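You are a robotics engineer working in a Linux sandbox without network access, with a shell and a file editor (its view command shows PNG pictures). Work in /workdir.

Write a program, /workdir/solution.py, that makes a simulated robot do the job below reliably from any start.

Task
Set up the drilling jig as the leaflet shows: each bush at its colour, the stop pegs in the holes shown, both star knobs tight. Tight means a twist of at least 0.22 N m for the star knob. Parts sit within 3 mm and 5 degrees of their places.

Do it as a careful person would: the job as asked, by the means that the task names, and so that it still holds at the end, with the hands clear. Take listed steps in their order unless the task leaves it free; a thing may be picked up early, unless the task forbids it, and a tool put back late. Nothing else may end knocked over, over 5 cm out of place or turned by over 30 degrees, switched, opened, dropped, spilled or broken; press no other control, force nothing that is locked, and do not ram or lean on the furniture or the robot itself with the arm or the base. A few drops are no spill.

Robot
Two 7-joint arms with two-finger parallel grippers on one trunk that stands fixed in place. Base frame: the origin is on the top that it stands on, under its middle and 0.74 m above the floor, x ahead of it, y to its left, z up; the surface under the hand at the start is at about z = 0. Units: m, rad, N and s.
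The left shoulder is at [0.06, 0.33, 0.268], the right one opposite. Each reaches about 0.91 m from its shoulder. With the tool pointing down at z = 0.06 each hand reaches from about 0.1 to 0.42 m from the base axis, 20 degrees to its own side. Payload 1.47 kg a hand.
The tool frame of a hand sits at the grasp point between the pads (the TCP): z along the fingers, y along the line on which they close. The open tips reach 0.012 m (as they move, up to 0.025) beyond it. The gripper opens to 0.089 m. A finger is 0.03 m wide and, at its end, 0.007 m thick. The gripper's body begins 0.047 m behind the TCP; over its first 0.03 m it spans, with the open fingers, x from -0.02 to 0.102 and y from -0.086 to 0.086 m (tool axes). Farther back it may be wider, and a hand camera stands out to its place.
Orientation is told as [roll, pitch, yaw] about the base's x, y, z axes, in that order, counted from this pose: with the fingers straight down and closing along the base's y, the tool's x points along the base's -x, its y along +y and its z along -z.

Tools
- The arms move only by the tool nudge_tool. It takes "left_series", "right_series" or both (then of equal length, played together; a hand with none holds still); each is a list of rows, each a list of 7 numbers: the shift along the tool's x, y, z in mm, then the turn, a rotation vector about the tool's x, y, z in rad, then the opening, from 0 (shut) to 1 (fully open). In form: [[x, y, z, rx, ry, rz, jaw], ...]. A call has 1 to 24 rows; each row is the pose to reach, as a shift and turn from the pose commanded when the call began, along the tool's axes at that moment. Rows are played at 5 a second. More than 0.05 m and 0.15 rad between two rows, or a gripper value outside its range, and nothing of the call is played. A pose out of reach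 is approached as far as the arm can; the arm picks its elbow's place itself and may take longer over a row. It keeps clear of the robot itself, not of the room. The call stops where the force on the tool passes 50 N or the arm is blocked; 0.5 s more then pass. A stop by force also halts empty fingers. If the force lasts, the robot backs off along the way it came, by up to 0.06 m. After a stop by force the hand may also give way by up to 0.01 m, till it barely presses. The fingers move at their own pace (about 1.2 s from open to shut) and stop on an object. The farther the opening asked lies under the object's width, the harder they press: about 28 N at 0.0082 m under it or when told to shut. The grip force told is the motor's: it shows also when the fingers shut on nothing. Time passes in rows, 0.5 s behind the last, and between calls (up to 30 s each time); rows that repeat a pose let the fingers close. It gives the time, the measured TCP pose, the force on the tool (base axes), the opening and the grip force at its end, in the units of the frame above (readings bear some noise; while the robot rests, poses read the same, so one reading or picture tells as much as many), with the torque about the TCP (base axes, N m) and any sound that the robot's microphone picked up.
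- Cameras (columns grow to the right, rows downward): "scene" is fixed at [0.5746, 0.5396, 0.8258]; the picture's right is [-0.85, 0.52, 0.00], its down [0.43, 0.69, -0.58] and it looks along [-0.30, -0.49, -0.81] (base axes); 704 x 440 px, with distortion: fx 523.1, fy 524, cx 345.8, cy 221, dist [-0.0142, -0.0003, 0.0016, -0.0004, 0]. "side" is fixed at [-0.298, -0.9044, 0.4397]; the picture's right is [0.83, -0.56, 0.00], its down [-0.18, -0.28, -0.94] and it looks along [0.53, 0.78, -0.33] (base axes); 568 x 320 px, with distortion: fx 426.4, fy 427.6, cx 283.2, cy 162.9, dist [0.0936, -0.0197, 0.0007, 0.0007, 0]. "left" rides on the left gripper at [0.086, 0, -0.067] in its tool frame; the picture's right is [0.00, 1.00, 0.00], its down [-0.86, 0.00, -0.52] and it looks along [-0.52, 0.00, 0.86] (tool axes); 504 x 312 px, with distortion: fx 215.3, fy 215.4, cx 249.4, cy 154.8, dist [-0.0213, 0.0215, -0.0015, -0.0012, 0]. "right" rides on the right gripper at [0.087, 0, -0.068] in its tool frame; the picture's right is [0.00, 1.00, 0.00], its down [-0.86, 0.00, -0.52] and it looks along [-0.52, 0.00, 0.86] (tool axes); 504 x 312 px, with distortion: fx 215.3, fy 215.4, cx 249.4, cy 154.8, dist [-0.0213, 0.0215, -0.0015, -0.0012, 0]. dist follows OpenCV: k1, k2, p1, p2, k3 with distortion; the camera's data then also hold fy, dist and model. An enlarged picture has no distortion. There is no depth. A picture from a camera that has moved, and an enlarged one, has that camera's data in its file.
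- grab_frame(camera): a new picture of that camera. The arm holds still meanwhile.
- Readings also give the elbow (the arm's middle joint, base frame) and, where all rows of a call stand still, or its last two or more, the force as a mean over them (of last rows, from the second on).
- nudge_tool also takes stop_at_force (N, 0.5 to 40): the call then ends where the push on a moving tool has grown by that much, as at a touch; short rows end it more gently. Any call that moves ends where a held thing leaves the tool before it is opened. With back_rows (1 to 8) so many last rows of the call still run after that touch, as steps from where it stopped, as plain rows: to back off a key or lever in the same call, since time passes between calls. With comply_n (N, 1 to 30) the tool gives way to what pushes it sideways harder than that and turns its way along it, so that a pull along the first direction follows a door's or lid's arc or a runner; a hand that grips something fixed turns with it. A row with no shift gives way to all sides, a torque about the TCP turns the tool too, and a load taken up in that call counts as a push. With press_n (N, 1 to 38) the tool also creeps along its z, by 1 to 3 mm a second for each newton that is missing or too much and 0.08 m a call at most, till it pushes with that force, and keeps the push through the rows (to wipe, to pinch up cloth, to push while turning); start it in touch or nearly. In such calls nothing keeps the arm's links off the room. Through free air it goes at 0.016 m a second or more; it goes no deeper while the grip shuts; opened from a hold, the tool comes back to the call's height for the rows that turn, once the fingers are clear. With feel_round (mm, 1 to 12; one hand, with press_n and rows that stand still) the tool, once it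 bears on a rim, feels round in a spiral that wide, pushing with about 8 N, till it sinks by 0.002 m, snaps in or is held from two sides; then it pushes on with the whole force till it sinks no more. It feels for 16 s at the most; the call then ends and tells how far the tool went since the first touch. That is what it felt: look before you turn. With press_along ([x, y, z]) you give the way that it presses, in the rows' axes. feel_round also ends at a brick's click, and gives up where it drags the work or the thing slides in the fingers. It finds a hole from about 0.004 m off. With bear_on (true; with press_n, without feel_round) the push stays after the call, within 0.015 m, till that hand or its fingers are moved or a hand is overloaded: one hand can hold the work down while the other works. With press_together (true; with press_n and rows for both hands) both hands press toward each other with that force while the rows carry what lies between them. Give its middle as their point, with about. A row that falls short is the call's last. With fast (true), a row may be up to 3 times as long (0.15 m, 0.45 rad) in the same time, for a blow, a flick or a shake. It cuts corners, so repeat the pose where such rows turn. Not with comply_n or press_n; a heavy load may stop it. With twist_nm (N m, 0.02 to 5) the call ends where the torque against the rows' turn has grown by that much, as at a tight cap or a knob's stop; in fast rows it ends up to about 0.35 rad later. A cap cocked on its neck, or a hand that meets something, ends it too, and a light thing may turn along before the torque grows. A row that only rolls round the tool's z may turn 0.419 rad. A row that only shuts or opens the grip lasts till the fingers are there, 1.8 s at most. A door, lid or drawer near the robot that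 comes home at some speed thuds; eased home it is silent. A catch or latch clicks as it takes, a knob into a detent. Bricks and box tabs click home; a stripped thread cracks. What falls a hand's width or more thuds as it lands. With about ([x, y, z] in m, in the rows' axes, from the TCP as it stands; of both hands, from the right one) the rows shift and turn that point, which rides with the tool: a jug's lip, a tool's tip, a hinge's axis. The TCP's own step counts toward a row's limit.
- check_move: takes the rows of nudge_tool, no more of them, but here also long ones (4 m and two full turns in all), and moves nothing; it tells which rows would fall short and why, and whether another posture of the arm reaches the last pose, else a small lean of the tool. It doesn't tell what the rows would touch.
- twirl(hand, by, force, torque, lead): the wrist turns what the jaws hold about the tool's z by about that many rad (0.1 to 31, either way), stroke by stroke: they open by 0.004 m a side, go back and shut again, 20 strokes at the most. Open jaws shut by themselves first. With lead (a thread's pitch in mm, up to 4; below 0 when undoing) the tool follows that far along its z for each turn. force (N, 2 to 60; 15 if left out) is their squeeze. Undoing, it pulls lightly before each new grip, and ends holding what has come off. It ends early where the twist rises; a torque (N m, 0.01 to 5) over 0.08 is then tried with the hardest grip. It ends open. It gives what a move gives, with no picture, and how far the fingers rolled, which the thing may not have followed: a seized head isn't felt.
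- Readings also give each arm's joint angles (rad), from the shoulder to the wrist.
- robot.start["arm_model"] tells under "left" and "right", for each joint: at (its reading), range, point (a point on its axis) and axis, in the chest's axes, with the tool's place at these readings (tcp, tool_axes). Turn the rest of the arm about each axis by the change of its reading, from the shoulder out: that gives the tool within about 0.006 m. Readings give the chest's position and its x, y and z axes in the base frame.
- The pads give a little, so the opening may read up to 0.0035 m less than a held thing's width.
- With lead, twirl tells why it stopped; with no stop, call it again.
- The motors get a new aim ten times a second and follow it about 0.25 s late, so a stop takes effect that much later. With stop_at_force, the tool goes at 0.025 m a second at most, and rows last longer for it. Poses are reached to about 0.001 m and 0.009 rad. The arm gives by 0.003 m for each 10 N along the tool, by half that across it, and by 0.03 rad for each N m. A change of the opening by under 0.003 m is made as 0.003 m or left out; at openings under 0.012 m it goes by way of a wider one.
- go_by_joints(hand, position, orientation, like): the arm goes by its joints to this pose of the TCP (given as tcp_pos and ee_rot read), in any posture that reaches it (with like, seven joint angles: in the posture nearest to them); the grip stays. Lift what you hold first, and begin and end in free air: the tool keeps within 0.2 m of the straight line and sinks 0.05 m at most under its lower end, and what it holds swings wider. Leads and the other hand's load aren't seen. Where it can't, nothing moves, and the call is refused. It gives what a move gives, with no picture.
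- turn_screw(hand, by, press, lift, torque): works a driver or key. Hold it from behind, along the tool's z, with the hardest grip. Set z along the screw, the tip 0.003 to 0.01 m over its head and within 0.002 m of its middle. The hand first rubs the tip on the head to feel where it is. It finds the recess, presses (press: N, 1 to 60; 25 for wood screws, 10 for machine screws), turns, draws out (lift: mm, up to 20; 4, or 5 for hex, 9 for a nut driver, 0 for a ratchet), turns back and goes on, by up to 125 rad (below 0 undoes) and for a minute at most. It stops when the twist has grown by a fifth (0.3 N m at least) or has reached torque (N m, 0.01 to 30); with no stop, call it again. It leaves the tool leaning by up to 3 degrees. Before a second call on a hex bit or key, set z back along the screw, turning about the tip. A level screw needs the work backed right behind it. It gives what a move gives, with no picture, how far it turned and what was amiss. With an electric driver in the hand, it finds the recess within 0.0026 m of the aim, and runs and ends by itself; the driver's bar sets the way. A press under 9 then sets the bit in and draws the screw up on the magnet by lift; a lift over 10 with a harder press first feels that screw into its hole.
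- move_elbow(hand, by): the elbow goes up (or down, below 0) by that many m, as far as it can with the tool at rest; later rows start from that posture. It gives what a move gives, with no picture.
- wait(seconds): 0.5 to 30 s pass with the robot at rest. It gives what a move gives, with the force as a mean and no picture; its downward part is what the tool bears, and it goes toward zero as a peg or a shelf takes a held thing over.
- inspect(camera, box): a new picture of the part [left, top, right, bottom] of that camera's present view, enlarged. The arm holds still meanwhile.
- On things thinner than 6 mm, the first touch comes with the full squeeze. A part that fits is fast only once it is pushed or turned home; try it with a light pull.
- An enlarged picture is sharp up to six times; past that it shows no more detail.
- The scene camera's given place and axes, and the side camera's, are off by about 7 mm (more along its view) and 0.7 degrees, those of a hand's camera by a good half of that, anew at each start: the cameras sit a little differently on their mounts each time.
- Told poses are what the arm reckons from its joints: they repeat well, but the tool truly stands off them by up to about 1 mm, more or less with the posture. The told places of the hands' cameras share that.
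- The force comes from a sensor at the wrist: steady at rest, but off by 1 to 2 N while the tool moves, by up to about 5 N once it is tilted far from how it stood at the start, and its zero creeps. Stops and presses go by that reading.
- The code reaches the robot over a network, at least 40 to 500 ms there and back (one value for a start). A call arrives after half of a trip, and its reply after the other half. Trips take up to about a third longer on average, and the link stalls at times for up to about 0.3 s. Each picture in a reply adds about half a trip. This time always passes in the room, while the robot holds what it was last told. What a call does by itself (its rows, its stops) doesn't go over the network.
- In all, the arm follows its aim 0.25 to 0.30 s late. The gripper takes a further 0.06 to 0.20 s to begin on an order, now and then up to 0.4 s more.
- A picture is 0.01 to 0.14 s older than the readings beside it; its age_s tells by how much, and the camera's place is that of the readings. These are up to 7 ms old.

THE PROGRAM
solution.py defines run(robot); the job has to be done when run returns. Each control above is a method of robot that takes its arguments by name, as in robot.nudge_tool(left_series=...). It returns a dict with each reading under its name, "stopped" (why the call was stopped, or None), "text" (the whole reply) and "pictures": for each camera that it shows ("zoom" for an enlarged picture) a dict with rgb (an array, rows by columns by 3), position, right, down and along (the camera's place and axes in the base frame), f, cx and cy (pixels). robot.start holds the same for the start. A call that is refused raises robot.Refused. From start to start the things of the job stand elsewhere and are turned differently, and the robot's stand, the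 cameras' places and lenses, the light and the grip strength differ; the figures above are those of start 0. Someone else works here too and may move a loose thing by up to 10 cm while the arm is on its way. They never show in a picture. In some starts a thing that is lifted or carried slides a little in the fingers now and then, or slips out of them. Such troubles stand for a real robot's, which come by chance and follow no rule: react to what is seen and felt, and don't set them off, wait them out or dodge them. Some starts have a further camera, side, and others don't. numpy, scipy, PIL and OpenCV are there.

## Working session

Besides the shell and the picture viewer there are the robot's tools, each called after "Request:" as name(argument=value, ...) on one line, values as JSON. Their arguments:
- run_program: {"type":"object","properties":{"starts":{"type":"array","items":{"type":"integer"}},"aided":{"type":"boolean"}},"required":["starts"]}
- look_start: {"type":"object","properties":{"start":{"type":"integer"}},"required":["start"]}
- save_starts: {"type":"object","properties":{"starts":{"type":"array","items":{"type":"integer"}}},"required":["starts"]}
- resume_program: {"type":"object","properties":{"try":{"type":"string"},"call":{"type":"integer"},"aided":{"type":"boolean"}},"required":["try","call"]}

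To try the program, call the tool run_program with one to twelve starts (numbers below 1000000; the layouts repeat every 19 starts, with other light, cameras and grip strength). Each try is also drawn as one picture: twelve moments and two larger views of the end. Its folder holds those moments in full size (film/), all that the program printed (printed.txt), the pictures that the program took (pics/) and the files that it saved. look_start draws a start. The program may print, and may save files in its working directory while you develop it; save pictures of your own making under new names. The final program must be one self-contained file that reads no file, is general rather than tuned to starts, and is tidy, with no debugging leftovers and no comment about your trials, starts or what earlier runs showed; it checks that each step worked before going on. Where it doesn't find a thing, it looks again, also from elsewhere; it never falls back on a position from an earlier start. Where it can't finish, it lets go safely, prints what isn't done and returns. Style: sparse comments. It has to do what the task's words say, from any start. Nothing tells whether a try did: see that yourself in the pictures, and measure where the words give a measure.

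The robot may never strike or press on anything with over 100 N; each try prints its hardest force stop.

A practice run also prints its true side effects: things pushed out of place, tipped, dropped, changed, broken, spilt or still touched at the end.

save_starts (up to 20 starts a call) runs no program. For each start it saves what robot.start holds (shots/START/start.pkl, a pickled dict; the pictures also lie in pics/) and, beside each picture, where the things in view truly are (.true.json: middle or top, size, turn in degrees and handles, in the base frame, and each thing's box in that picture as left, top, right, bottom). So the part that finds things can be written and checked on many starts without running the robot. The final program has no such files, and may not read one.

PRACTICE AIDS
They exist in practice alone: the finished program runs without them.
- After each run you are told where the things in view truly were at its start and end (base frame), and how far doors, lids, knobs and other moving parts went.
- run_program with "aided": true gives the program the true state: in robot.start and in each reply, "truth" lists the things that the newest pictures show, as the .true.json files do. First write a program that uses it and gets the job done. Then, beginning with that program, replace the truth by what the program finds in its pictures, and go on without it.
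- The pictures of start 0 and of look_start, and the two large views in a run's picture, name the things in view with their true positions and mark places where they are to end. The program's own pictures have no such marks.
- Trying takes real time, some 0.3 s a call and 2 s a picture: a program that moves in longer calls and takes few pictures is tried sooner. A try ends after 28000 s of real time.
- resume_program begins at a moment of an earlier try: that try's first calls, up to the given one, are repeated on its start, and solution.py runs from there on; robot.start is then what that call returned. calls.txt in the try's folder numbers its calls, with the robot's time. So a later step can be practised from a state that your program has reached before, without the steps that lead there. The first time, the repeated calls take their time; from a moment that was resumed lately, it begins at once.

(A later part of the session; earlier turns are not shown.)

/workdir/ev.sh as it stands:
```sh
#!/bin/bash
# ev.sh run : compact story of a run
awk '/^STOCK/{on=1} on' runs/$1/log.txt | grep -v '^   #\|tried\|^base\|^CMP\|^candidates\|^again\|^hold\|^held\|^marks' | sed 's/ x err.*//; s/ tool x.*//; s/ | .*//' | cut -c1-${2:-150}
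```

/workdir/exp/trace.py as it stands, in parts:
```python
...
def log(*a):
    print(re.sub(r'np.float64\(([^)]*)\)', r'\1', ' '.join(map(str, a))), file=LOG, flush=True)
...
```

```bash
cd /workdir && for s in 210 213 218; do echo == $s; ./ev.sh 026_start$s 130 | grep -v "^>> \(probe\|in\|seen\|pressed\)" | awk '/^STEP/{k=$2 $3 $4} {buf[k]=buf[k] "\n" $0; if(!(k in o)){o[k]=++n; ord[n]=k}} /TROUBLE/ && !/practice/{bad[k]=1} END{for(i=1;i<=n;i++) if(bad[ord[i]]) print buf[ord[i]]}' | grep -v "^STEP"; done
```

```text
== 210

plans bar 12 0.06 l g0.00 lean0.00 gap52 r0.240 tw-1.5
TROUBLE the guide bar could not be lifted
FOUND bar 0.92 [302.827 297.589  27.   ] tilt 0 yaw -2
      truth [([303.0, 298.0, 27.0], 0)]
plans bar 12 0.06 l g0.00 lean0.00 gap52 r0.245 tw-1.5
DROPPED bar from [281.922 132.148 168.18 ] [-0.13  -0.992 -0.   ]
TROUBLE dropped for practice
FOUND bar 0.93 [399.913 127.766   7.   ] tilt 0 yaw 1
      truth [([400.0, 128.0, 7.0], 0)]
plans bar 0 
TROUBLE no grip on the guide bar can be reached
FOUND bar 0.92 [399.691 128.403   7.   ] tilt 0 yaw 1
      truth [([400.0, 128.0, 7.0], 0)]
plans bar 0 
TROUBLE no grip on the guide bar can be reached
FOUND bar 0.92 [399.923 128.357   7.   ] tilt 0 yaw 1
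      truth [([400.0, 128.0, 7.0], 0)]
plans bar 0 
TROUBLE no grip on the guide bar can be reached
FOUND bar 0.92 [399.873 128.286   7.   ] tilt 0 yaw 1
      truth [([400.0, 128.0, 7.0], 0)]
>> dragged [-28.284 -28.284   0.   ] [-28.673 -27.986  -0.359]
TROUBLE the guide bar had to be drawn into the open
FOUND bar 0.91 [374.677 101.811   7.   ] tilt 0 yaw 1
      truth [([375.0, 102.0, 7.0], 0)]
plans bar 80 0.48 r g0.00 lean0.00 gap46 r0.534 tw0.6
RESULT ok bar

plans knob 24 0.01 l g0.00 lean0.00 gap49 r0.449 tw0.2
DROPPED low knob 36
TROUBLE dropped for practice
FOUND knob 0.86 [ 101.189 -117.26    18.5  ] tilt 0 yaw 49
      truth [([102.0, -116.0, 13.0], 0), ([117.0, -404.0, 13.0], 0)]
plans knob 24 0.01 l g0.00 lean0.00 gap49 r0.449 tw0.2
TROUBLE the left arm was stopped on its way: stopped (left hand): the held thing left the tool; the commanded pose is now the meas
FOUND knob 0.73 [-9.408 82.488  6.5  ] tilt 180 yaw -174
      truth [([-9.0, 82.0, 13.0], 180), ([117.0, -404.0, 13.0], 0)]
plans knob 20 3.95 r g0.30 lean2.84 gap32 r0.423 tw-0.6
meeting 0.63 [-0.136 -0.956  0.662] [-0.886 -0.167 -1.598]
>> set down [0.34  0.463 1.595]
plans knob 60 0.01 l g0.00 lean0.00 gap49 r0.344 tw0.1
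RESULT ok knob
== 213

plans riser 6 0.10 l g0.00 lean0.00 gap50 r0.263 tw-0.7
DROPPED riser from [353.942  35.981 169.701] [ 0.136 -0.991 -0.   ]
TROUBLE dropped for practice
FOUND riser 0.71 [329.265  35.389  33.   ] tilt 0 yaw 46
      truth [([329.0, 36.0, 33.0], 0), ([365.0, 150.0, 33.0], 0)]
plans riser 12 0.03 r g0.00 lean0.00 gap50 r0.454 tw-0.1
TROUBLE the riser block is no longer where it was
FOUND riser 0.69 [329.274  35.511  33.   ] tilt 0 yaw 46
      truth [([329.0, 36.0, 33.0], 0), ([365.0, 150.0, 33.0], 0)]
plans riser 20 0.03 r g0.00 lean0.00 gap50 r0.454 tw-0.1
TROUBLE the riser block is no longer where it was
FOUND riser 0.69 [329.244  35.474  33.   ] tilt 0 yaw 46
      truth [([329.0, 36.0, 33.0], 0), ([365.0, 150.0, 33.0], 0)]
plans riser 64 0.10 l g0.00 lean0.00 gap50 r0.399 tw0.1
TROUBLE the riser block is no longer where it was
FOUND riser 0.7 [329.218  35.599  33.   ] tilt 0 yaw 46
      truth [([329.0, 36.0, 33.0], 0), ([365.0, 150.0, 33.0], 0)]
plans riser 112 0.03 r g0.00 lean0.00 gap50 r0.454 tw-0.1
TROUBLE the riser block is no longer where it was
FOUND riser 0.69 [329.272  35.504  33.   ] tilt 0 yaw 46
      truth [([329.0, 36.0, 33.0], 0), ([365.0, 150.0, 33.0], 0)]
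plans riser 192 0.06 r g0.00 lean0.00 gap50 r0.454 tw1.4
RESULT ok riser

plans green 24 0.42 r g0.00 lean0.00 gap36 r0.343 tw0.1
DROPPED green from [ 381.44  -119.838  160.359] [-0.109  0.994 -0.   ]
TROUBLE dropped for practice
FOUND green 0.62 [ 416.115 -111.344   11.019] tilt 90 yaw -61
      truth [([412.0, -105.0, 11.0], 90)]
plans green 0 
TROUBLE no grip on the green bush can be reached
FOUND green 0.53 [ 416.43  -111.592   11.117] tilt 88 yaw -61
      truth [([412.0, -105.0, 11.0], 90)]
plans green 0 
TROUBLE no grip on the green bush can be reached
FOUND green 0.6 [ 416.918 -111.63    11.053] tilt 91 yaw 118
      truth [([412.0, -105.0, 11.0], 90)]
>> dragged [-78.53  -32.528   0.   ] [-78.205 -32.882  -2.661]
TROUBLE the green bush had to be drawn into the open
FOUND green 0.68 [ 406.411 -116.607   11.007] tilt 90 yaw -67
      truth [([403.0, -109.0, 11.0], 90)]
plans green 0 
TROUBLE no grip on the green bush can be reached
FOUND green 0.57 [ 408.254 -118.12    12.097] tilt 78 yaw -60
      truth [([403.0, -109.0, 11.0], 90)]
plans green 0 
TROUBLE no grip on the green bush can be reached
FOUND green 0.56 [ 408.365 -118.026   12.098] tilt 78 yaw -59
      truth [([403.0, -109.0, 11.0], 90)]
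>> dragged [85.  0.  0.] [85.431 -0.066 -4.135]
TROUBLE the green bush had to be drawn into the open
FOUND green 0.58 [ 418.39  -112.698   12.07 ] tilt 78 yaw -67
      truth [([415.0, -106.0, 10.0], 77)]
plans green 4 4.53 r g2.43 lean0.90 gap36 r0.424 tw-1.8
>> set down [-0.16   0.085 -1.063]
plans green 192 0.33 r g0.23 lean0.00 gap36 r0.281 tw-0.2
RESULT ok green
== 218

plans washer 14 2.08 l g1.13 lean0.45 gap38 r0.111 tw0.1
DROPPED washer from [210.803 285.052 170.287] [ 0.531 -0.847 -0.   ]
TROUBLE dropped for practice
FOUND washer 0.96 [195.794 296.231   1.25 ] tilt 0 yaw 0
      truth []
plans washer 0 
TROUBLE no grip on the washer can be reached
FOUND washer 0.95 [195.812 296.249   1.25 ] tilt 0 yaw 0
      truth []
plans washer 0 
TROUBLE no grip on the washer can be reached
FOUND washer 0.96 [195.818 296.24    1.25 ] tilt 0 yaw 0
      truth []
>> dragged [60.104 60.104  0.   ] [60.159 60.195 -1.329]
TROUBLE the washer had to be drawn into the open
FOUND washer 0.91 [255.669 354.209   1.25 ] tilt 0 yaw 0
      truth [([153.0, 371.0, 23.0], 0), ([256.0, 355.0, 1.0], 180)]
plans washer 6 1.73 r g0.80 lean0.00 gap38 r0.711 tw-1.3
TROUBLE the washer could not be lifted
FOUND washer 0.93 [255.097 358.49    1.25 ] tilt 0 yaw 0
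      truth [([153.0, 371.0, 23.0], 0), ([255.0, 359.0, 1.0], 180)]
plans washer 14 2.24 l g1.53 lean0.45 gap38 r0.104 tw-0.1
RESULT ok washer

plans washer 6 1.41 r g0.80 lean0.00 gap38 r0.715 tw-1.0
TROUBLE the fingers missed the washer
FOUND washer 0.93 [253.479 370.74    1.25 ] tilt 0 yaw 0
      truth []
plans washer 4 1.60 r g1.03 lean0.00 gap38 r0.723 tw-1.0
TROUBLE no grip on the washer can be reached
FOUND washer 0.92 [253.355 370.674   1.25 ] tilt 0 yaw 0
      truth []
>> dragged [ 0. 40.  0.] [ 0.356 40.119 -1.099]
TROUBLE the washer had to be drawn into the open
FOUND washer 0.88 [253.843 408.192   1.25 ] tilt 0 yaw 0
      truth [([265.0, 201.0, 63.0], 0), ([254.0, 409.0, 1.0], 180)]
plans washer 0 
TROUBLE no grip on the washer can be reached
FOUND washer 0.87 [253.971 408.194   1.25 ] tilt 0 yaw 0
      truth [([265.0, 201.0, 63.0], 0), ([254.0, 409.0, 1.0], 180)]
plans washer 0 
TROUBLE no grip on the washer can be reached
FOUND washer 0.88 [254.007 408.377   1.25 ] tilt 0 yaw 0
      truth [([265.0, 201.0, 63.0], 0), ([254.0, 409.0, 1.0], 180)]
>> dragged [ -0. -85.   0.] [  0.305 -84.584  -0.899]
TROUBLE the washer had to be drawn into the open
FOUND washer 0.93 [253.963 326.019   1.25 ] tilt 0 yaw 0
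      truth [([265.0, 201.0, 63.0], 0), ([254.0, 327.0, 1.0], 180)]
plans washer 6 1.32 r g0.80 lean0.00 gap38 r0.684 tw-0.8
DROPPED washer from [260.41  146.49  159.628] [ 0.032 -0.999 -0.   ]
TROUBLE dropped for practice
FOUND washer 0.9 [261.174 132.302  63.25 ] tilt 0 yaw 0
      truth [([265.0, 201.0, 63.0], 0), ([261.0, 133.0, 63.0], 0)]
plans washer 12 1.42 r g0.80 lean0.00 gap38 r0.504 tw0.1
RESULT ok washer
```

```bash
cd /workdir && python3 - <<'EOF'
import glob,re
for f in sorted(glob.glob('runs/02*/log.txt')):
    L=open(f).read().split('\n'); step=None; ev=[]; held=0; last=None
    for i,l in enumerate(L):
        if l.startswith('STEP'): step=l.split()[1]
        if l.startswith('hold'): held+=1; last=i
        if 'held thing left the tool' in l and l.startswith('   #') and not any(x.startswith('DROPPED') for x in L[i:i+3]):
            p=re.search(r'p \[([^\]]*)\]',l).group(1).split(); ev.append(f"{step}#{held} z{float(p[2]):.0f} {l.split()[2][:5]}")
    if held>8: print(f[5:-8],held,ev)
EOF
awk '/^STEP riser \(10, -100, 18.0\) 1/{on=1} /^RESULT ok riser/{if(on) exit} on' runs/026_start213/log.txt | grep "again\|look_again"
```

```text
020_start115 17 []
020_start119 14 []
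020_start132 17 ['yellow#11 z62 nudge', 'blue#13 z101 nudge']
021_start133 15 []
021_start136 15 ['red#9 z110 nudge', 'peg#14 z163 go_by']
021_start139 14 []
021_start140 14 []
021_start141 13 []
021_start142 15 []
021_start143 14 []
021_start145 15 []
022_start152 12 []
022_start155 33 ['washer#10 z26 nudge']
022_start158 32 ['bar#10 z68 nudge', 'peg#24 z64 nudge', 'peg#29 z156 nudge']
022_start163 27 ['red#15 z53 nudge', 'red#16 z93 nudge']
022_start165 12 []
022_start167 29 []
022_start168 22 ['washer#10 z55 nudge', 'washer#10 z45 nudge', 'knob#12 z86 nudge', 'red#15 z231 go_by']
022_start169 20 []
024_start171 15 []
024_start172 17 []
024_start176 14 []
024_start179 17 ['blue#13 z223 go_by']
024_start180 17 []
024_start184 16 []
024_start188 15 []
024_start189 20 []
025_start192 27 ['washer#12 z125 go_by', 'peg#25 z220 nudge']
025_start195 21 []
025_start196 22 []
025_start199 23 ['bar#8 z104 nudge', 'peg#19 z70 nudge', 'peg#22 z65 nudge']
025_start201 9 ['washer#9 z31 nudge']
025_start205 19 []
026_start191 25 []
026_start199 22 ['blue#17 z65 nudge', 'peg#21 z148 go_by']
026_start201 28 ['riser#4 z150 go_by', 'washer#10 z46 nudge', 'washer#11 z48 nudge', 'washer#11 z45 nudge', 'peg#27 z341 nudge']
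026_start210 26 ['bar#7 z76 nudge', 'knob#14 z157 go_by']
026_start213 23 []
026_start218 22 ['washer#8 z35 nudge', 'washer#9 z28 nudge']
026_start223 21 []
   #271 r picture 76 pick.look_again zoom 2.0
again riser 0.07 [ 0.977 -0.306  0.   ] 0.1
   #303 r picture 85 pick.look_again zoom 2.0
again riser 0.09 [ 0.917 -0.543  0.   ] 0.4
   #329 l picture 92 pick.look_again zoom 2.0
again riser 0.21 [0.379 0.102 0.   ] 0.2
   #356 r picture 99 pick.look_again zoom 2.0
again riser 0.1 [ 1.008 -0.664  0.   ] 0.3
   #383 r picture 106 pick.look_again zoom 2.0
again riser 0.58 [ 0.94  -0.098  0.   ] 0.4
```

```bash
cd /workdir && wc -l src/*.py && cat mk edit.py ev.sh
```

```text
shots now in shots.seq (seq.shots(run)); 4 starts run in parallel in 30 min; tm.py = time per step
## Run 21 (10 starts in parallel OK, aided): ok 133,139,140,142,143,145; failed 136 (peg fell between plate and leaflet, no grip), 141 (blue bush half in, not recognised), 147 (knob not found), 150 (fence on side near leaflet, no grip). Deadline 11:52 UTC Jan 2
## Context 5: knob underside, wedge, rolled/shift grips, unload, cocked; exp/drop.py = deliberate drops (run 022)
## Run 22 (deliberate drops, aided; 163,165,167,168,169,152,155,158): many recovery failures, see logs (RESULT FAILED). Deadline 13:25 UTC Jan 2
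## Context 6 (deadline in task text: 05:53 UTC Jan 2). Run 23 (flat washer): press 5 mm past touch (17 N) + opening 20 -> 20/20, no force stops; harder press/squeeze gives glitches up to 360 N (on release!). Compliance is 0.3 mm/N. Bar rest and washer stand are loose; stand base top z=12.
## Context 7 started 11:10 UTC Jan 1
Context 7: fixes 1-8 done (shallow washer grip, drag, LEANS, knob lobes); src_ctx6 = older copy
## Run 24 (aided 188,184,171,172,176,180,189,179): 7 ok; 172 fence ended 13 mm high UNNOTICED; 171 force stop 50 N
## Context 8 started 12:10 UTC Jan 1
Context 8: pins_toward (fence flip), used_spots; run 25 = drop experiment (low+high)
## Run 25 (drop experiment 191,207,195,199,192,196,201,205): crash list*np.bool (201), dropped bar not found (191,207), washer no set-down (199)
    13 src/00_head.py
   113 src/10_geom.py
   125 src/12_solids.py
   179 src/14_parts.py
    55 src/20_chain.py
   188 src/22_arm.py
   164 src/24_room.py
    98 src/30_fit.py
   169 src/32_find.py
   325 src/40_eyes.py
   232 src/50_grips.py
   192 src/52_hands.py
   225 src/54_fitter.py
   155 src/60_job.py
  2233 total
#!/bin/bash
cd /workdir
python3 - "$@" <<'PY'
import sys,glob
parts=[open(f).read().strip('\n') for f in sorted(glob.glob('src/*.py'))]
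open('lib.py','w').write('\n\n\n'.join(parts)+'\n')
parts+=[open(f).read().strip('\n') for f in sys.argv[1:]]
open('solution.py','w').write('\n\n\n'.join(parts)+'\n')
PY
python3 -m py_compile solution.py && wc -l solution.py
def sub(f,*pairs):
    s=open(f).read()
    for a,b in zip(pairs[::2],pairs[1::2]):
        assert s.count(a)==1,(f,a,s.count(a))
        s=s.replace(a,b)
    open(f,'w').write(s)
#!/bin/bash
# ev.sh run : compact story of a run
awk '/^STOCK/{on=1} on' runs/$1/log.txt | grep -v '^   #\|tried\|^base\|^CMP\|^candidates\|^again\|^hold\|^held\|^marks' | sed 's/ x err.*//; s/ tool x.*//; s/ | .*//' | cut -c1-${2:-150}
```

```bash
cd /workdir && cat src/00_head.py src/10_geom.py src/12_solids.py src/14_parts.py
```

```text
"""Sets up the drilling jig as its leaflet shows. Lengths are in metres, poses are 4x4 matrices."""
import functools
import itertools

import cv2
import numpy as np
from scipy import ndimage
from scipy.optimize import least_squares
from scipy.spatial.transform import Rotation

MM = 1e-3
X, Y, Z = np.eye(3)
DOWN = np.diag([-1.0, 1.0, -1.0])
# ---------------------------------------------------------------- geometry

def unit(v):
    v = np.asarray(v, float)
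    return v / (np.linalg.norm(v, axis=-1, keepdims=True) + 1e-12)


def wrap(angle, period=2 * np.pi):
    return (angle + period / 2) % period - period / 2


def turn(vector):
    return cv2.Rodrigues(np.asarray(vector, float))[0]


def turn_of(R):
    return Rotation.from_matrix(R).as_rotvec()


def pose(p=(0, 0, 0), R=None):
    T = np.eye(4)
    T[:3, 3] = p
    if R is not None:
        T[:3, :3] = R
    return T


def flat_pose(x, y, z, yaw=0.0):
    return pose((x, y, z), turn(Z * yaw))


def inv(T):
    return pose(-T[:3, :3].T @ T[:3, 3], T[:3, :3].T)


def apply(T, points):
    return np.asarray(points, float) @ T[:3, :3].T + T[:3, 3]


def shifted(T, by):
    return pose(T[:3, 3] + by, T[:3, :3])


def backed(T, by):
    """A tool pose drawn back along its own axis."""
    return shifted(T, -by * T[:3, 2])


def yaw_of(T):
    return np.arctan2(T[1, 0], T[0, 0])


def tilt_of(T):
    return np.arccos(np.clip(T[2, 2], -1, 1))


def between(A, B):
    """Distance and angle between two poses."""
    return np.linalg.norm(B[:3, 3] - A[:3, 3]), np.linalg.norm(turn_of(A[:3, :3].T @ B[:3, :3]))


def blend(A, B, s):
    return pose(A[:3, 3] + s * (B[:3, 3] - A[:3, 3]), A[:3, :3] @ turn(s * turn_of(A[:3, :3].T @ B[:3, :3])))


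def tool_down(yaw, pitch=0.0):
    return turn(Z * yaw) @ turn(Y * pitch) @ DOWN


class View:
    """A picture with its camera. The camera's pose is the told one times the mount's correction."""

    def __init__(self, data, mount=None, hue=None):
        self.rgb = np.asarray(data['rgb'])
        self.height, self.width = self.rgb.shape[:2]
        u, _, vt = np.linalg.svd(np.column_stack([data['right'], data['down'], data['along']]))
        self.told = pose(data['position'], u @ vt)
        self.mount = np.eye(4) if mount is None else mount
        self.f = np.array([data['f'], data.get('fy', data['f'])])
        self.centre = np.array([data['cx'], data['cy']], float)
        self.dist = np.asarray(data.get('dist', np.zeros(5)), float)
        self.hue, self.screens, self.maps = hue, [], {}

    @property
    def T(self):
        return self.told @ self.mount

    def _distort(self, n):
        k1, k2, p1, p2, k3 = self.dist
        x, y = n[..., 0], n[..., 1]
        r2 = np.minimum(x * x + y * y, 2.5)
        g = 1 + r2 * (k1 + r2 * (k2 + r2 * k3))
        return np.stack([x * g + 2 * p1 * x * y + p2 * (r2 + 2 * x * x),
                         y * g + p1 * (r2 + 2 * y * y) + 2 * p2 * x * y], -1)

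    def project(self, points):
        c = apply(inv(self.T), points)
        n = c[..., :2] / np.maximum(c[..., 2:], 1e-4)
        return (self._distort(n) if self.dist.any() else n) * self.f + self.centre

    def rays(self, pixels):
        seen = (np.asarray(pixels, float) - self.centre) / self.f
        n = seen
        for _ in range(6 if self.dist.any() else 0):
            n = n + seen - self._distort(n)
        return unit(np.concatenate([n, np.ones(n.shape[:-1] + (1,))], -1) @ self.T[:3, :3].T)

    def on_level(self, pixels, z):
        d, eye = self.rays(pixels), self.T[:3, 3]
        return eye + d * ((z - eye[2]) / np.minimum(d[..., 2:], -1e-3))

    def inside(self, pixels, margin=0):
        return ((pixels >= margin) & (pixels <= np.array([self.width, self.height]) - 1 - margin)).all(-1)
class Solid:
    """A box, or a cylinder along its z (round)."""

    def __init__(self, T, half, round=False):
        self.T, self.half, self.round = T, np.asarray(half, float), round

    def moved(self, T):
        return Solid(T @ self.T, self.half, self.round)

    def distance(self, points):
        p = (points - self.T[:3, 3]) @ self.T[:3, :3]
        if self.round:
            d = np.stack([np.hypot(p[..., 0], p[..., 1]), np.abs(p[..., 2])], -1) - self.half[1:]
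        else:
            d = np.abs(p) - self.half
        return np.linalg.norm(np.maximum(d, 0), axis=-1) + np.minimum(d.max(-1), 0)

    def hides(self, eye, points, grow=0.0):
        back = inv(self.T)
        o = apply(back, eye)
        d = apply(back, points) - o
        d[np.abs(d) < 1e-9] = 1e-9
        half = self.half + grow
        a, b = (-half - o) / d, (half - o) / d
        enter, leave = np.minimum(a, b).max(-1), np.maximum(a, b).min(-1)
        if self.round:
            dd = (d[..., :2] ** 2).sum(-1)
            mid = -(d[..., :2] @ o[:2]) / dd
            room = mid ** 2 - (o[:2] @ o[:2] - half[0] ** 2) / dd
            span = np.where(room > 0, np.sqrt(np.abs(room)), -1)
            enter, leave = np.maximum(enter, mid - span), np.minimum(leave, mid + span)
        return (enter < leave) & (enter < 1) & (leave > 0)

    def surface(self, step):
        along = [np.linspace(-h, h, max(2, int(2 * h / step) + 2)) for h in self.half]
        if self.round:
            angles = np.linspace(0, 2 * np.pi, max(10, int(6.3 * self.half[0] / step)), endpoint=False)
            rim = self.half[0] * np.column_stack([np.cos(angles), np.sin(angles)])
            p = np.array([[*xy, z] for z in along[2] for xy in rim] + [[0, 0, z] for z in along[2][[0, -1]]])
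        else:
            p = np.stack(np.meshgrid(*along), -1).reshape(-1, 3)
            p = p[(np.abs(p) > self.half - 1e-9).any(1)]
        return apply(self.T, p)

    def faces(self):
        """Points well inside the faces, and their normals."""
        if self.round:
            out = [np.array([np.cos(a), np.sin(a), 0]) for a in np.arange(12) * np.pi / 6]
            rows = [(0.8 * o + s * Z, s * Z) for o in out for s in (-1, 1)] + [(o, o) for o in out]
        else:
            steps = [np.linspace(-0.8, 0.8, int(np.clip(h / 0.012 + 2, 2, 6))) for h in self.half]
            rows = [(p, s * np.eye(3)[k]) for k in range(3) for s in (-1, 1)
                    for p in itertools.product(*steps[:k], [s], *steps[k + 1:])]
        points, normals = map(np.array, zip(*rows))
        return apply(self.T, points * self.half), normals @ self.T[:3, :3].T


def box(x, y, z):
    """A box from its three ranges in mm."""
    r = np.array([x, y, z], float) * MM
    return Solid(pose(r.mean(1)), np.abs(r[:, 1] - r[:, 0]) / 2)


def rod(radius, z, at=(0, 0)):
    """An upright cylinder, in mm."""
    return Solid(pose(np.array([*at, (z[0] + z[1]) / 2]) * MM), np.array([radius, radius, (z[1] - z[0]) / 2]) * MM, True)


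def outline(corners, step, dark=0, closed=True):
    """Edge samples (point, tangent, dark) along a polygon in mm; dark is 1 where its inside is the darker side."""
    c = np.array(corners, float) * MM
    rows = []
    for a, b in zip(c, np.roll(c, -1, 0) if closed else c[1:]):
        n = max(1, round(np.linalg.norm(b - a) / (step * MM)))
        rows += [[*(a + (b - a) * (i + 0.5) / n), *unit(b - a), dark] for i in range(n)]
    return np.array(rows)


def ring(radius, z, at=(0, 0), dark=0, n=36):
    a = (np.arange(n) + 0.5) * 2 * np.pi / n
    c, s = np.cos(a), np.sin(a)
    return np.column_stack([(at[0] + radius * c) * MM, (at[1] + radius * s) * MM, np.full(n, z * MM),
                            -s, c, np.zeros(n), np.full(n, dark)])


def frame(half_x, half_y, z, step, dark=0):
    return outline([(-half_x, -half_y, z), (half_x, -half_y, z), (half_x, half_y, z), (-half_x, half_y, z)], step, dark)


def posts(half_x, half_y, z, step):
    return np.vstack([outline([(i * half_x, j * half_y, z[0]), (i * half_x, j * half_y, z[1])], step, closed=False)
                      for i in (-1, 1) for j in (-1, 1)])


class Shape:
    """A part's solids and edges in its own frame. Barrels are rods whose outlines show; the coat bears the paint."""

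    def __init__(self, paint, solids, edges, barrels=(), coat=None, from_below=None):
        self.paint, self.solids, self.barrels = paint, solids, barrels
        self.edges, self.from_below = np.vstack(edges), np.vstack(from_below or edges)
        self.faces, self.middle = (coat or solids[0]).faces(), solids[0].T[:3, 3]
        self.hull = np.vstack([s.surface(0.005 if s.round else 1) for s in solids] + [e[:, :3] for e in from_below or ()])
        self.radius = np.linalg.norm(self.hull - self.middle, axis=1).max()

    def faces_seen(self, T, eye):
        """Painted points in sight, and weights that favour the well lit ones."""
        points, normals = apply(T, self.faces[0]), self.faces[1] @ T[:3, :3].T
        weights = (unit(eye - points) * normals).sum(1) * (0.15 + np.maximum(normals[:, 2], 0))
        return points[weights > 0.01], weights[weights > 0.01]

    def seen_from(self, eye):
        rows = [self.edges if eye[2] > self.middle[2] else self.from_below]
        for b in self.barrels:
            to_eye, r = (eye - b.T[:3, 3])[:2], b.half[0]
            if np.linalg.norm(to_eye) > 3 * r:
                swing = np.arccos(r / np.linalg.norm(to_eye))
                for a in np.arctan2(to_eye[1], to_eye[0]) + np.array([-swing, swing]):
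                    line = np.array([[*(b.T[:3, 3] + [r * np.cos(a), r * np.sin(a), z]), 0, 0, 1, 0]
                                     for z in np.linspace(-0.8, 0.8, 7) * b.half[2]])
                    before_body = b.T[:2, 3].any() and self.solids[0].hides(eye, 2 * line[:, :3] - eye)[3]
                    rows += [line] * (not before_body)
        rows = np.vstack(rows)
        for s in self.solids:
            rows = rows[~s.hides(eye, rows[:, :3], -0.15 * MM)]
        return rows
# ---------------------------------------------------------------- the parts, in mm; z is up as assembled

PLATE_TOP, BAR_TOP, STUD_TOP = 18.0, 62.0, 73.0
STUDS = [(10, 100), (10, -100)]
PEG_HOLES = [(-42, y) for y in (80, 40, 0, -40, -80)]
BUSH_HOLES = [(0, y) for y in (54, 18, -18, -54)]
HOLDER_HOLES = [(-24, y) for y in range(-100, 101, 40)]
BORES = {'red': 2.9, 'yellow': 3.9, 'green': 4.95, 'blue': 5.95}

NAMES = {'fence': 'fence', 'riser': 'riser block', 'bar': 'guide bar', 'washer': 'washer', 'knob': 'star knob',
         'peg': 'stop peg', **{colour: colour + ' bush' for colour in BORES}}
SHANKS = {'fence': 13.0, 'peg': 14.0, **dict.fromkeys(BORES, 13.5)}
STAND_HEIGHTS = {'bar': 20.0, 'washer': 22.0}
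BAR_REST = [box((-11, 11), (-88, 88), (-20, -1))] + [box((-30, 30), (y - 7, y + 7), (-20, 0)) for y in (-82, 82)]
WASHER_STAND = [box((-45, 45), (-20, 20), (0, 12))] + [rod(6, (12, 21), (x, 0)) for x in (-24, 24)]

# The leaflet's frame lies at the middle of its lower edge; in SHEET, x runs up the sheet and y to its left.
SHEET = pose((-0.002, 0, 0.005), turn(Y * np.radians(30 - 90)))
PLAN, PLAN_SCALE = SHEET @ pose((0.0482, -0.1007, 0)), 0.4875
LEAFLET_SOLIDS = [box((0, 300), (-212, 212), (-55, 1)).moved(SHEET), box((62, 200), (-212, 212), (0, 110)),
                  box((122, 200), (-212, 212), (0, 215))]


def star(radius, lobe, z):
    a = np.arange(72) * np.pi / 36
    r = radius + lobe * np.cos(6 * a)
    return outline(np.column_stack([r * np.cos(a), r * np.sin(a), np.full(72, z)]), 99)


def bush_shape(colour):
    head, shank, bore = rod(11, (13.9, 26.1)), rod(7.9, (1.1, 13.9)), BORES[colour]
    return Shape(colour, [rod(10.5, (13.9, 26.5)), head, shank, rod(6.8, (0, 1.1))],
                 [ring(10.5, 26.5), ring(bore, 26.5, dark=1), ring(10.95, 13.9), ring(7.95, 1.1, n=24), ring(bore, 0, dark=1, n=24)],
                 [head, shank])


def peg_shape():
    head, shank = rod(10.9, (14.7, 31.2)), rod(7.9, (2, 14.7))
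    return Shape('brass', [head, shank, rod(6, (0, 32))], [ring(10.85, 31.2, n=48), ring(10.9, 14.7), ring(7.9, 2, n=24)],
                 [head, shank])


def fence_shape():
    pins = [rod(3.8, (0, 13), (0, y)) for y in (-50, 50)]
    ends = [outline([(-9, y, 13), (9, y, 13), (9, y, 37), (-9, y, 37)], 1.5) for y in (-75, 75)]
    sides = [outline([(x, -75, z), (x, 75, z)], 4, closed=False) for x in (-9, 9) for z in (13, 37)]
    return Shape('beech', [box((-9, 9), (-75, 75), (13, 37))] + pins, ends + sides, pins)


def bar_shape():
    top, underside = ([frame(19, 120, z, 4)] + [ring(8.2, z, hole) for hole in BUSH_HOLES]
                      + [ring(4.5, z, (0, y), n=20) for y in (-100, 100)] for z in (14, 0))
    return Shape('grey', [box((-19, 19), (-120, 120), (0, 14))], top, coat=box((-11.9, 11.9), (-140, 140), (0, 14)),
                 from_below=underside)


def knob_shape():
    hub, flange = rod(9.4, (4, 12)), rod(9, (0, 4))
    lobes = [rod(4.8, (13.2, 23.7), (15.2 * np.cos(a), 15.2 * np.sin(a))) for a in np.arange(6) * np.pi / 3]
    return Shape('black', [rod(16, (12, 25)), hub, flange] + lobes,
                 [ring(8.1, 25, dark=-1), ring(4.3, 25, dark=1), star(16.75, 1.85, 25), star(18.15, 2, 13)[::2], ring(9, 0), ring(9.4, 4)],
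                 [hub] + lobes, from_below=[ring(9.05, 0), ring(4.25, 0, dark=1), ring(9.4, 4), ring(9.4, 12, dark=1, n=24),
                                            star(17.15, 1.85, 12), star(18, 2, 23.7)])


def leaflet_shape():
    edges = outline([(0, -210, 0), (297, -210, 0), (297, 210, 0), (0, 210, 0)], 10)
    edges[:, :3], edges[:, 3:6] = apply(SHEET, edges[:, :3]), edges[:, 3:6] @ SHEET[:3, :3].T
    return Shape('grey', [box((0, 297), (-210, 210), (-1, 0)).moved(SHEET)], [edges])


SHAPES = {
    'plate': Shape('birch', [box((-70, 70), (-140, 140), (0, PLATE_TOP))] + [rod(4, (PLATE_TOP, STUD_TOP), s) for s in STUDS],
                   [frame(70.1, 140.1, PLATE_TOP, 6, -1)] + [ring(8.1, PLATE_TOP, h, 1, 24) for h in PEG_HOLES]
                   + [ring(4.0, PLATE_TOP, (32, y), 1, 16) for y in (-50, 50)]),
    'leaflet': leaflet_shape(),
    'plan': Shape('beech', [box((-34, 34), (-68, 68), (-1, 0))], [frame(70 * PLAN_SCALE, 140 * PLAN_SCALE, 0, 3, 1)]),
    'holder': Shape('pine', [box((-44, 44), (-122, 122), (0, 22))],
                    [frame(44, 122, 22, 6, -1)] + [ring(8.5, 22, h, 1, 12) for h in HOLDER_HOLES]),
    'fence': fence_shape(),
    'riser': Shape('beech', [box((-18, 18), (-18, 18), (0, 30))],
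                   [frame(18, 18, 30, 2), ring(4.5, 30, dark=1), frame(18, 18, 0, 4), posts(18, 18, (0, 30), 4),
                    ring(4.5, 0, dark=1)]),
    'bar': bar_shape(),
    'washer': Shape('grey', [rod(12, (0, 2.5))], [ring(12, 2.5, n=48), ring(12, 0), ring(4.3, 2.5, n=24), ring(4.3, 0, n=24)]),
    'knob': knob_shape(),
    'peg': peg_shape(),
    **{colour: bush_shape(colour) for colour in BORES},
}


FENCE_FLIP, BAR_FLIP = (pose(Z * z, turn(Y * np.pi)) for z in (0.05, 0.014))
# Points in the fence's pins, with a row of points to either side of them.
PIN_POINTS = np.array([[(x, y + dy + aside, z) for y in (-50, 50) for x, dy in ((0, 0), (2, 0), (-2, 0), (0, 2), (0, -2))
                        for z in (1.5, 4, 6.5, 9)] for aside in (-16, 0, 16)]) * MM


def resting(kind, tip, yaws, lift=0.0):
    """Poses of a part tipped about its y by so many degrees, with its middle over the origin."""
    shape = SHAPES[kind]
    R = turn(Y * np.radians(tip)) @ turn(Z * (np.pi / 6 if kind == 'knob' and 0 < tip < 180 else 0))
    middle = R @ shape.middle
    T = pose((-middle[0], -middle[1], lift * MM - (shape.hull @ R.T)[:, 2].min()), R)
    return [flat_pose(0, 0, 0, np.radians(yaw)) @ T for yaw in yaws]


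ROUND = ('peg', 'washer', *BORES)
STANCES = {
    'plate': [(0, range(-12, 13, 3))], 'leaflet': [(0, range(-21, 22, 3))], 'holder': [(0, range(0, 360, 4))],
    'fence': [(0, range(0, 180, 4)), (90, range(0, 360, 4)), (180, range(0, 180, 4))],
    'riser': [(0, range(0, 90, 9)), (90, range(0, 180, 9))],
    'bar': [(0, range(0, 180, 3), lift) for lift in (STAND_HEIGHTS['bar'], 0)],
    'washer': [(0, [0], lift) for lift in (STAND_HEIGHTS['washer'], 0)],
    'knob': [(0, range(0, 60, 10)), (180, range(0, 60, 10)), (56, range(0, 360, 12)), (90, range(0, 360, 12))],
    'peg': [(0, [0]), (180, [0]), (90, range(0, 360, 12))],
    **{colour: [(0, [0]), (180, [0]), (78, range(0, 360, 12)), (90, range(0, 360, 12))] for colour in BORES},
}
RESTS = {kind: [resting(kind, *stance) for stance in stances] for kind, stances in STANCES.items()}
# A part that has fallen may also lean on something.
LEANS = {kind: [resting(kind, tip, range(0, 360, 24)) for tip in tips]
         for kind, tips in {'washer': (18, 40, 65, 90), 'knob': (18, 35, 115, 155), 'riser': (18, 45, 72),
                            **dict.fromkeys(('peg', *BORES), (18, 50, 115, 155))}.items()}
LEANS['bar'] = [resting('bar', 0, range(0, 180, 3), lift) for lift in (10, 25)]


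class Thing:
    def __init__(self, kind, T, score=1.0):
        self.kind, self.T, self.score = kind, T, score
        self.shape, self.name = SHAPES[kind], NAMES.get(kind, kind)
        self.fitted = self.tight = self.doubtful = False
        self.marks = None

    def solids(self, T=None):
        own = [rod(20, (12, 25)), rod(9.4, (0, 12))] if self.kind == 'knob' else self.shape.solids
        return [s.moved(self.T if T is None else T) for s in own]

    @property
    def middle(self):
        return apply(self.T, self.shape.middle)


# ---------------------------------------------------------------- the robot's hand

FULL_GAP = 0.0888


def tip_reach(gap):
    """How far the fingertips reach beyond the TCP; the fingers swing on a link."""
    return np.sqrt(0.055 ** 2 - (gap / 2 - 0.009) ** 2) - 0.0299


def finger_solids(gap):
    h, tip = gap / 2 / MM, tip_reach(gap) / MM
    parts = [((-16, 16), (h, h + 7), (tip - 42, tip)), ((-9, 9), (h + 6, h + 13), (tip - 45, tip - 10)),
             ((-16, 16), (h, h + 21), (tip - 70, tip - 42)), ((-9, 9), (h + 20, h + 34), (tip - 80, tip - 53)),
             ((-9, 9), (h + 33, min(h + 52, 87)), (tip - 95, tip - 63))]
    return [box(x, side * np.array(y), z) for x, y, z in parts for side in (-1, 1)]


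HAND_BODY = [box((-24, 33), (-55, 55), (-87, -47)), box((-38, 39), (-55, 55), (-165, -87)),
             box((-58, -30), (-28, 28), (-126, -86)), box((75, 114), (-15, 15), (-104, -66)),
             box((38, 80), (-7, 7), (-132, -96))]
HAND_POINTS = np.vstack([s.surface(0.011) for s in HAND_BODY])
OPEN_TIPS = np.array([(x, y, 0.01) for x in (-0.016, 0.016) for y in (-0.052, -0.044, 0.044, 0.052)])


@functools.lru_cache(maxsize=None)
def finger_points(gap_mm):
    return np.vstack([s.surface(0.004 if i < 4 else 0.008) for i, s in enumerate(finger_solids(gap_mm * MM))])


def clearance(points, solids, cap=0.05):
    """The least distance from points to solids, told up to cap."""
    low, high = points.min(0), points.max(0)
    middle, radius = (low + high) / 2, np.linalg.norm(high - low) / 2
    for s in solids:
        if s.distance(middle) - radius < cap:
            cap = min(cap, s.distance(points).min())
    return cap
```

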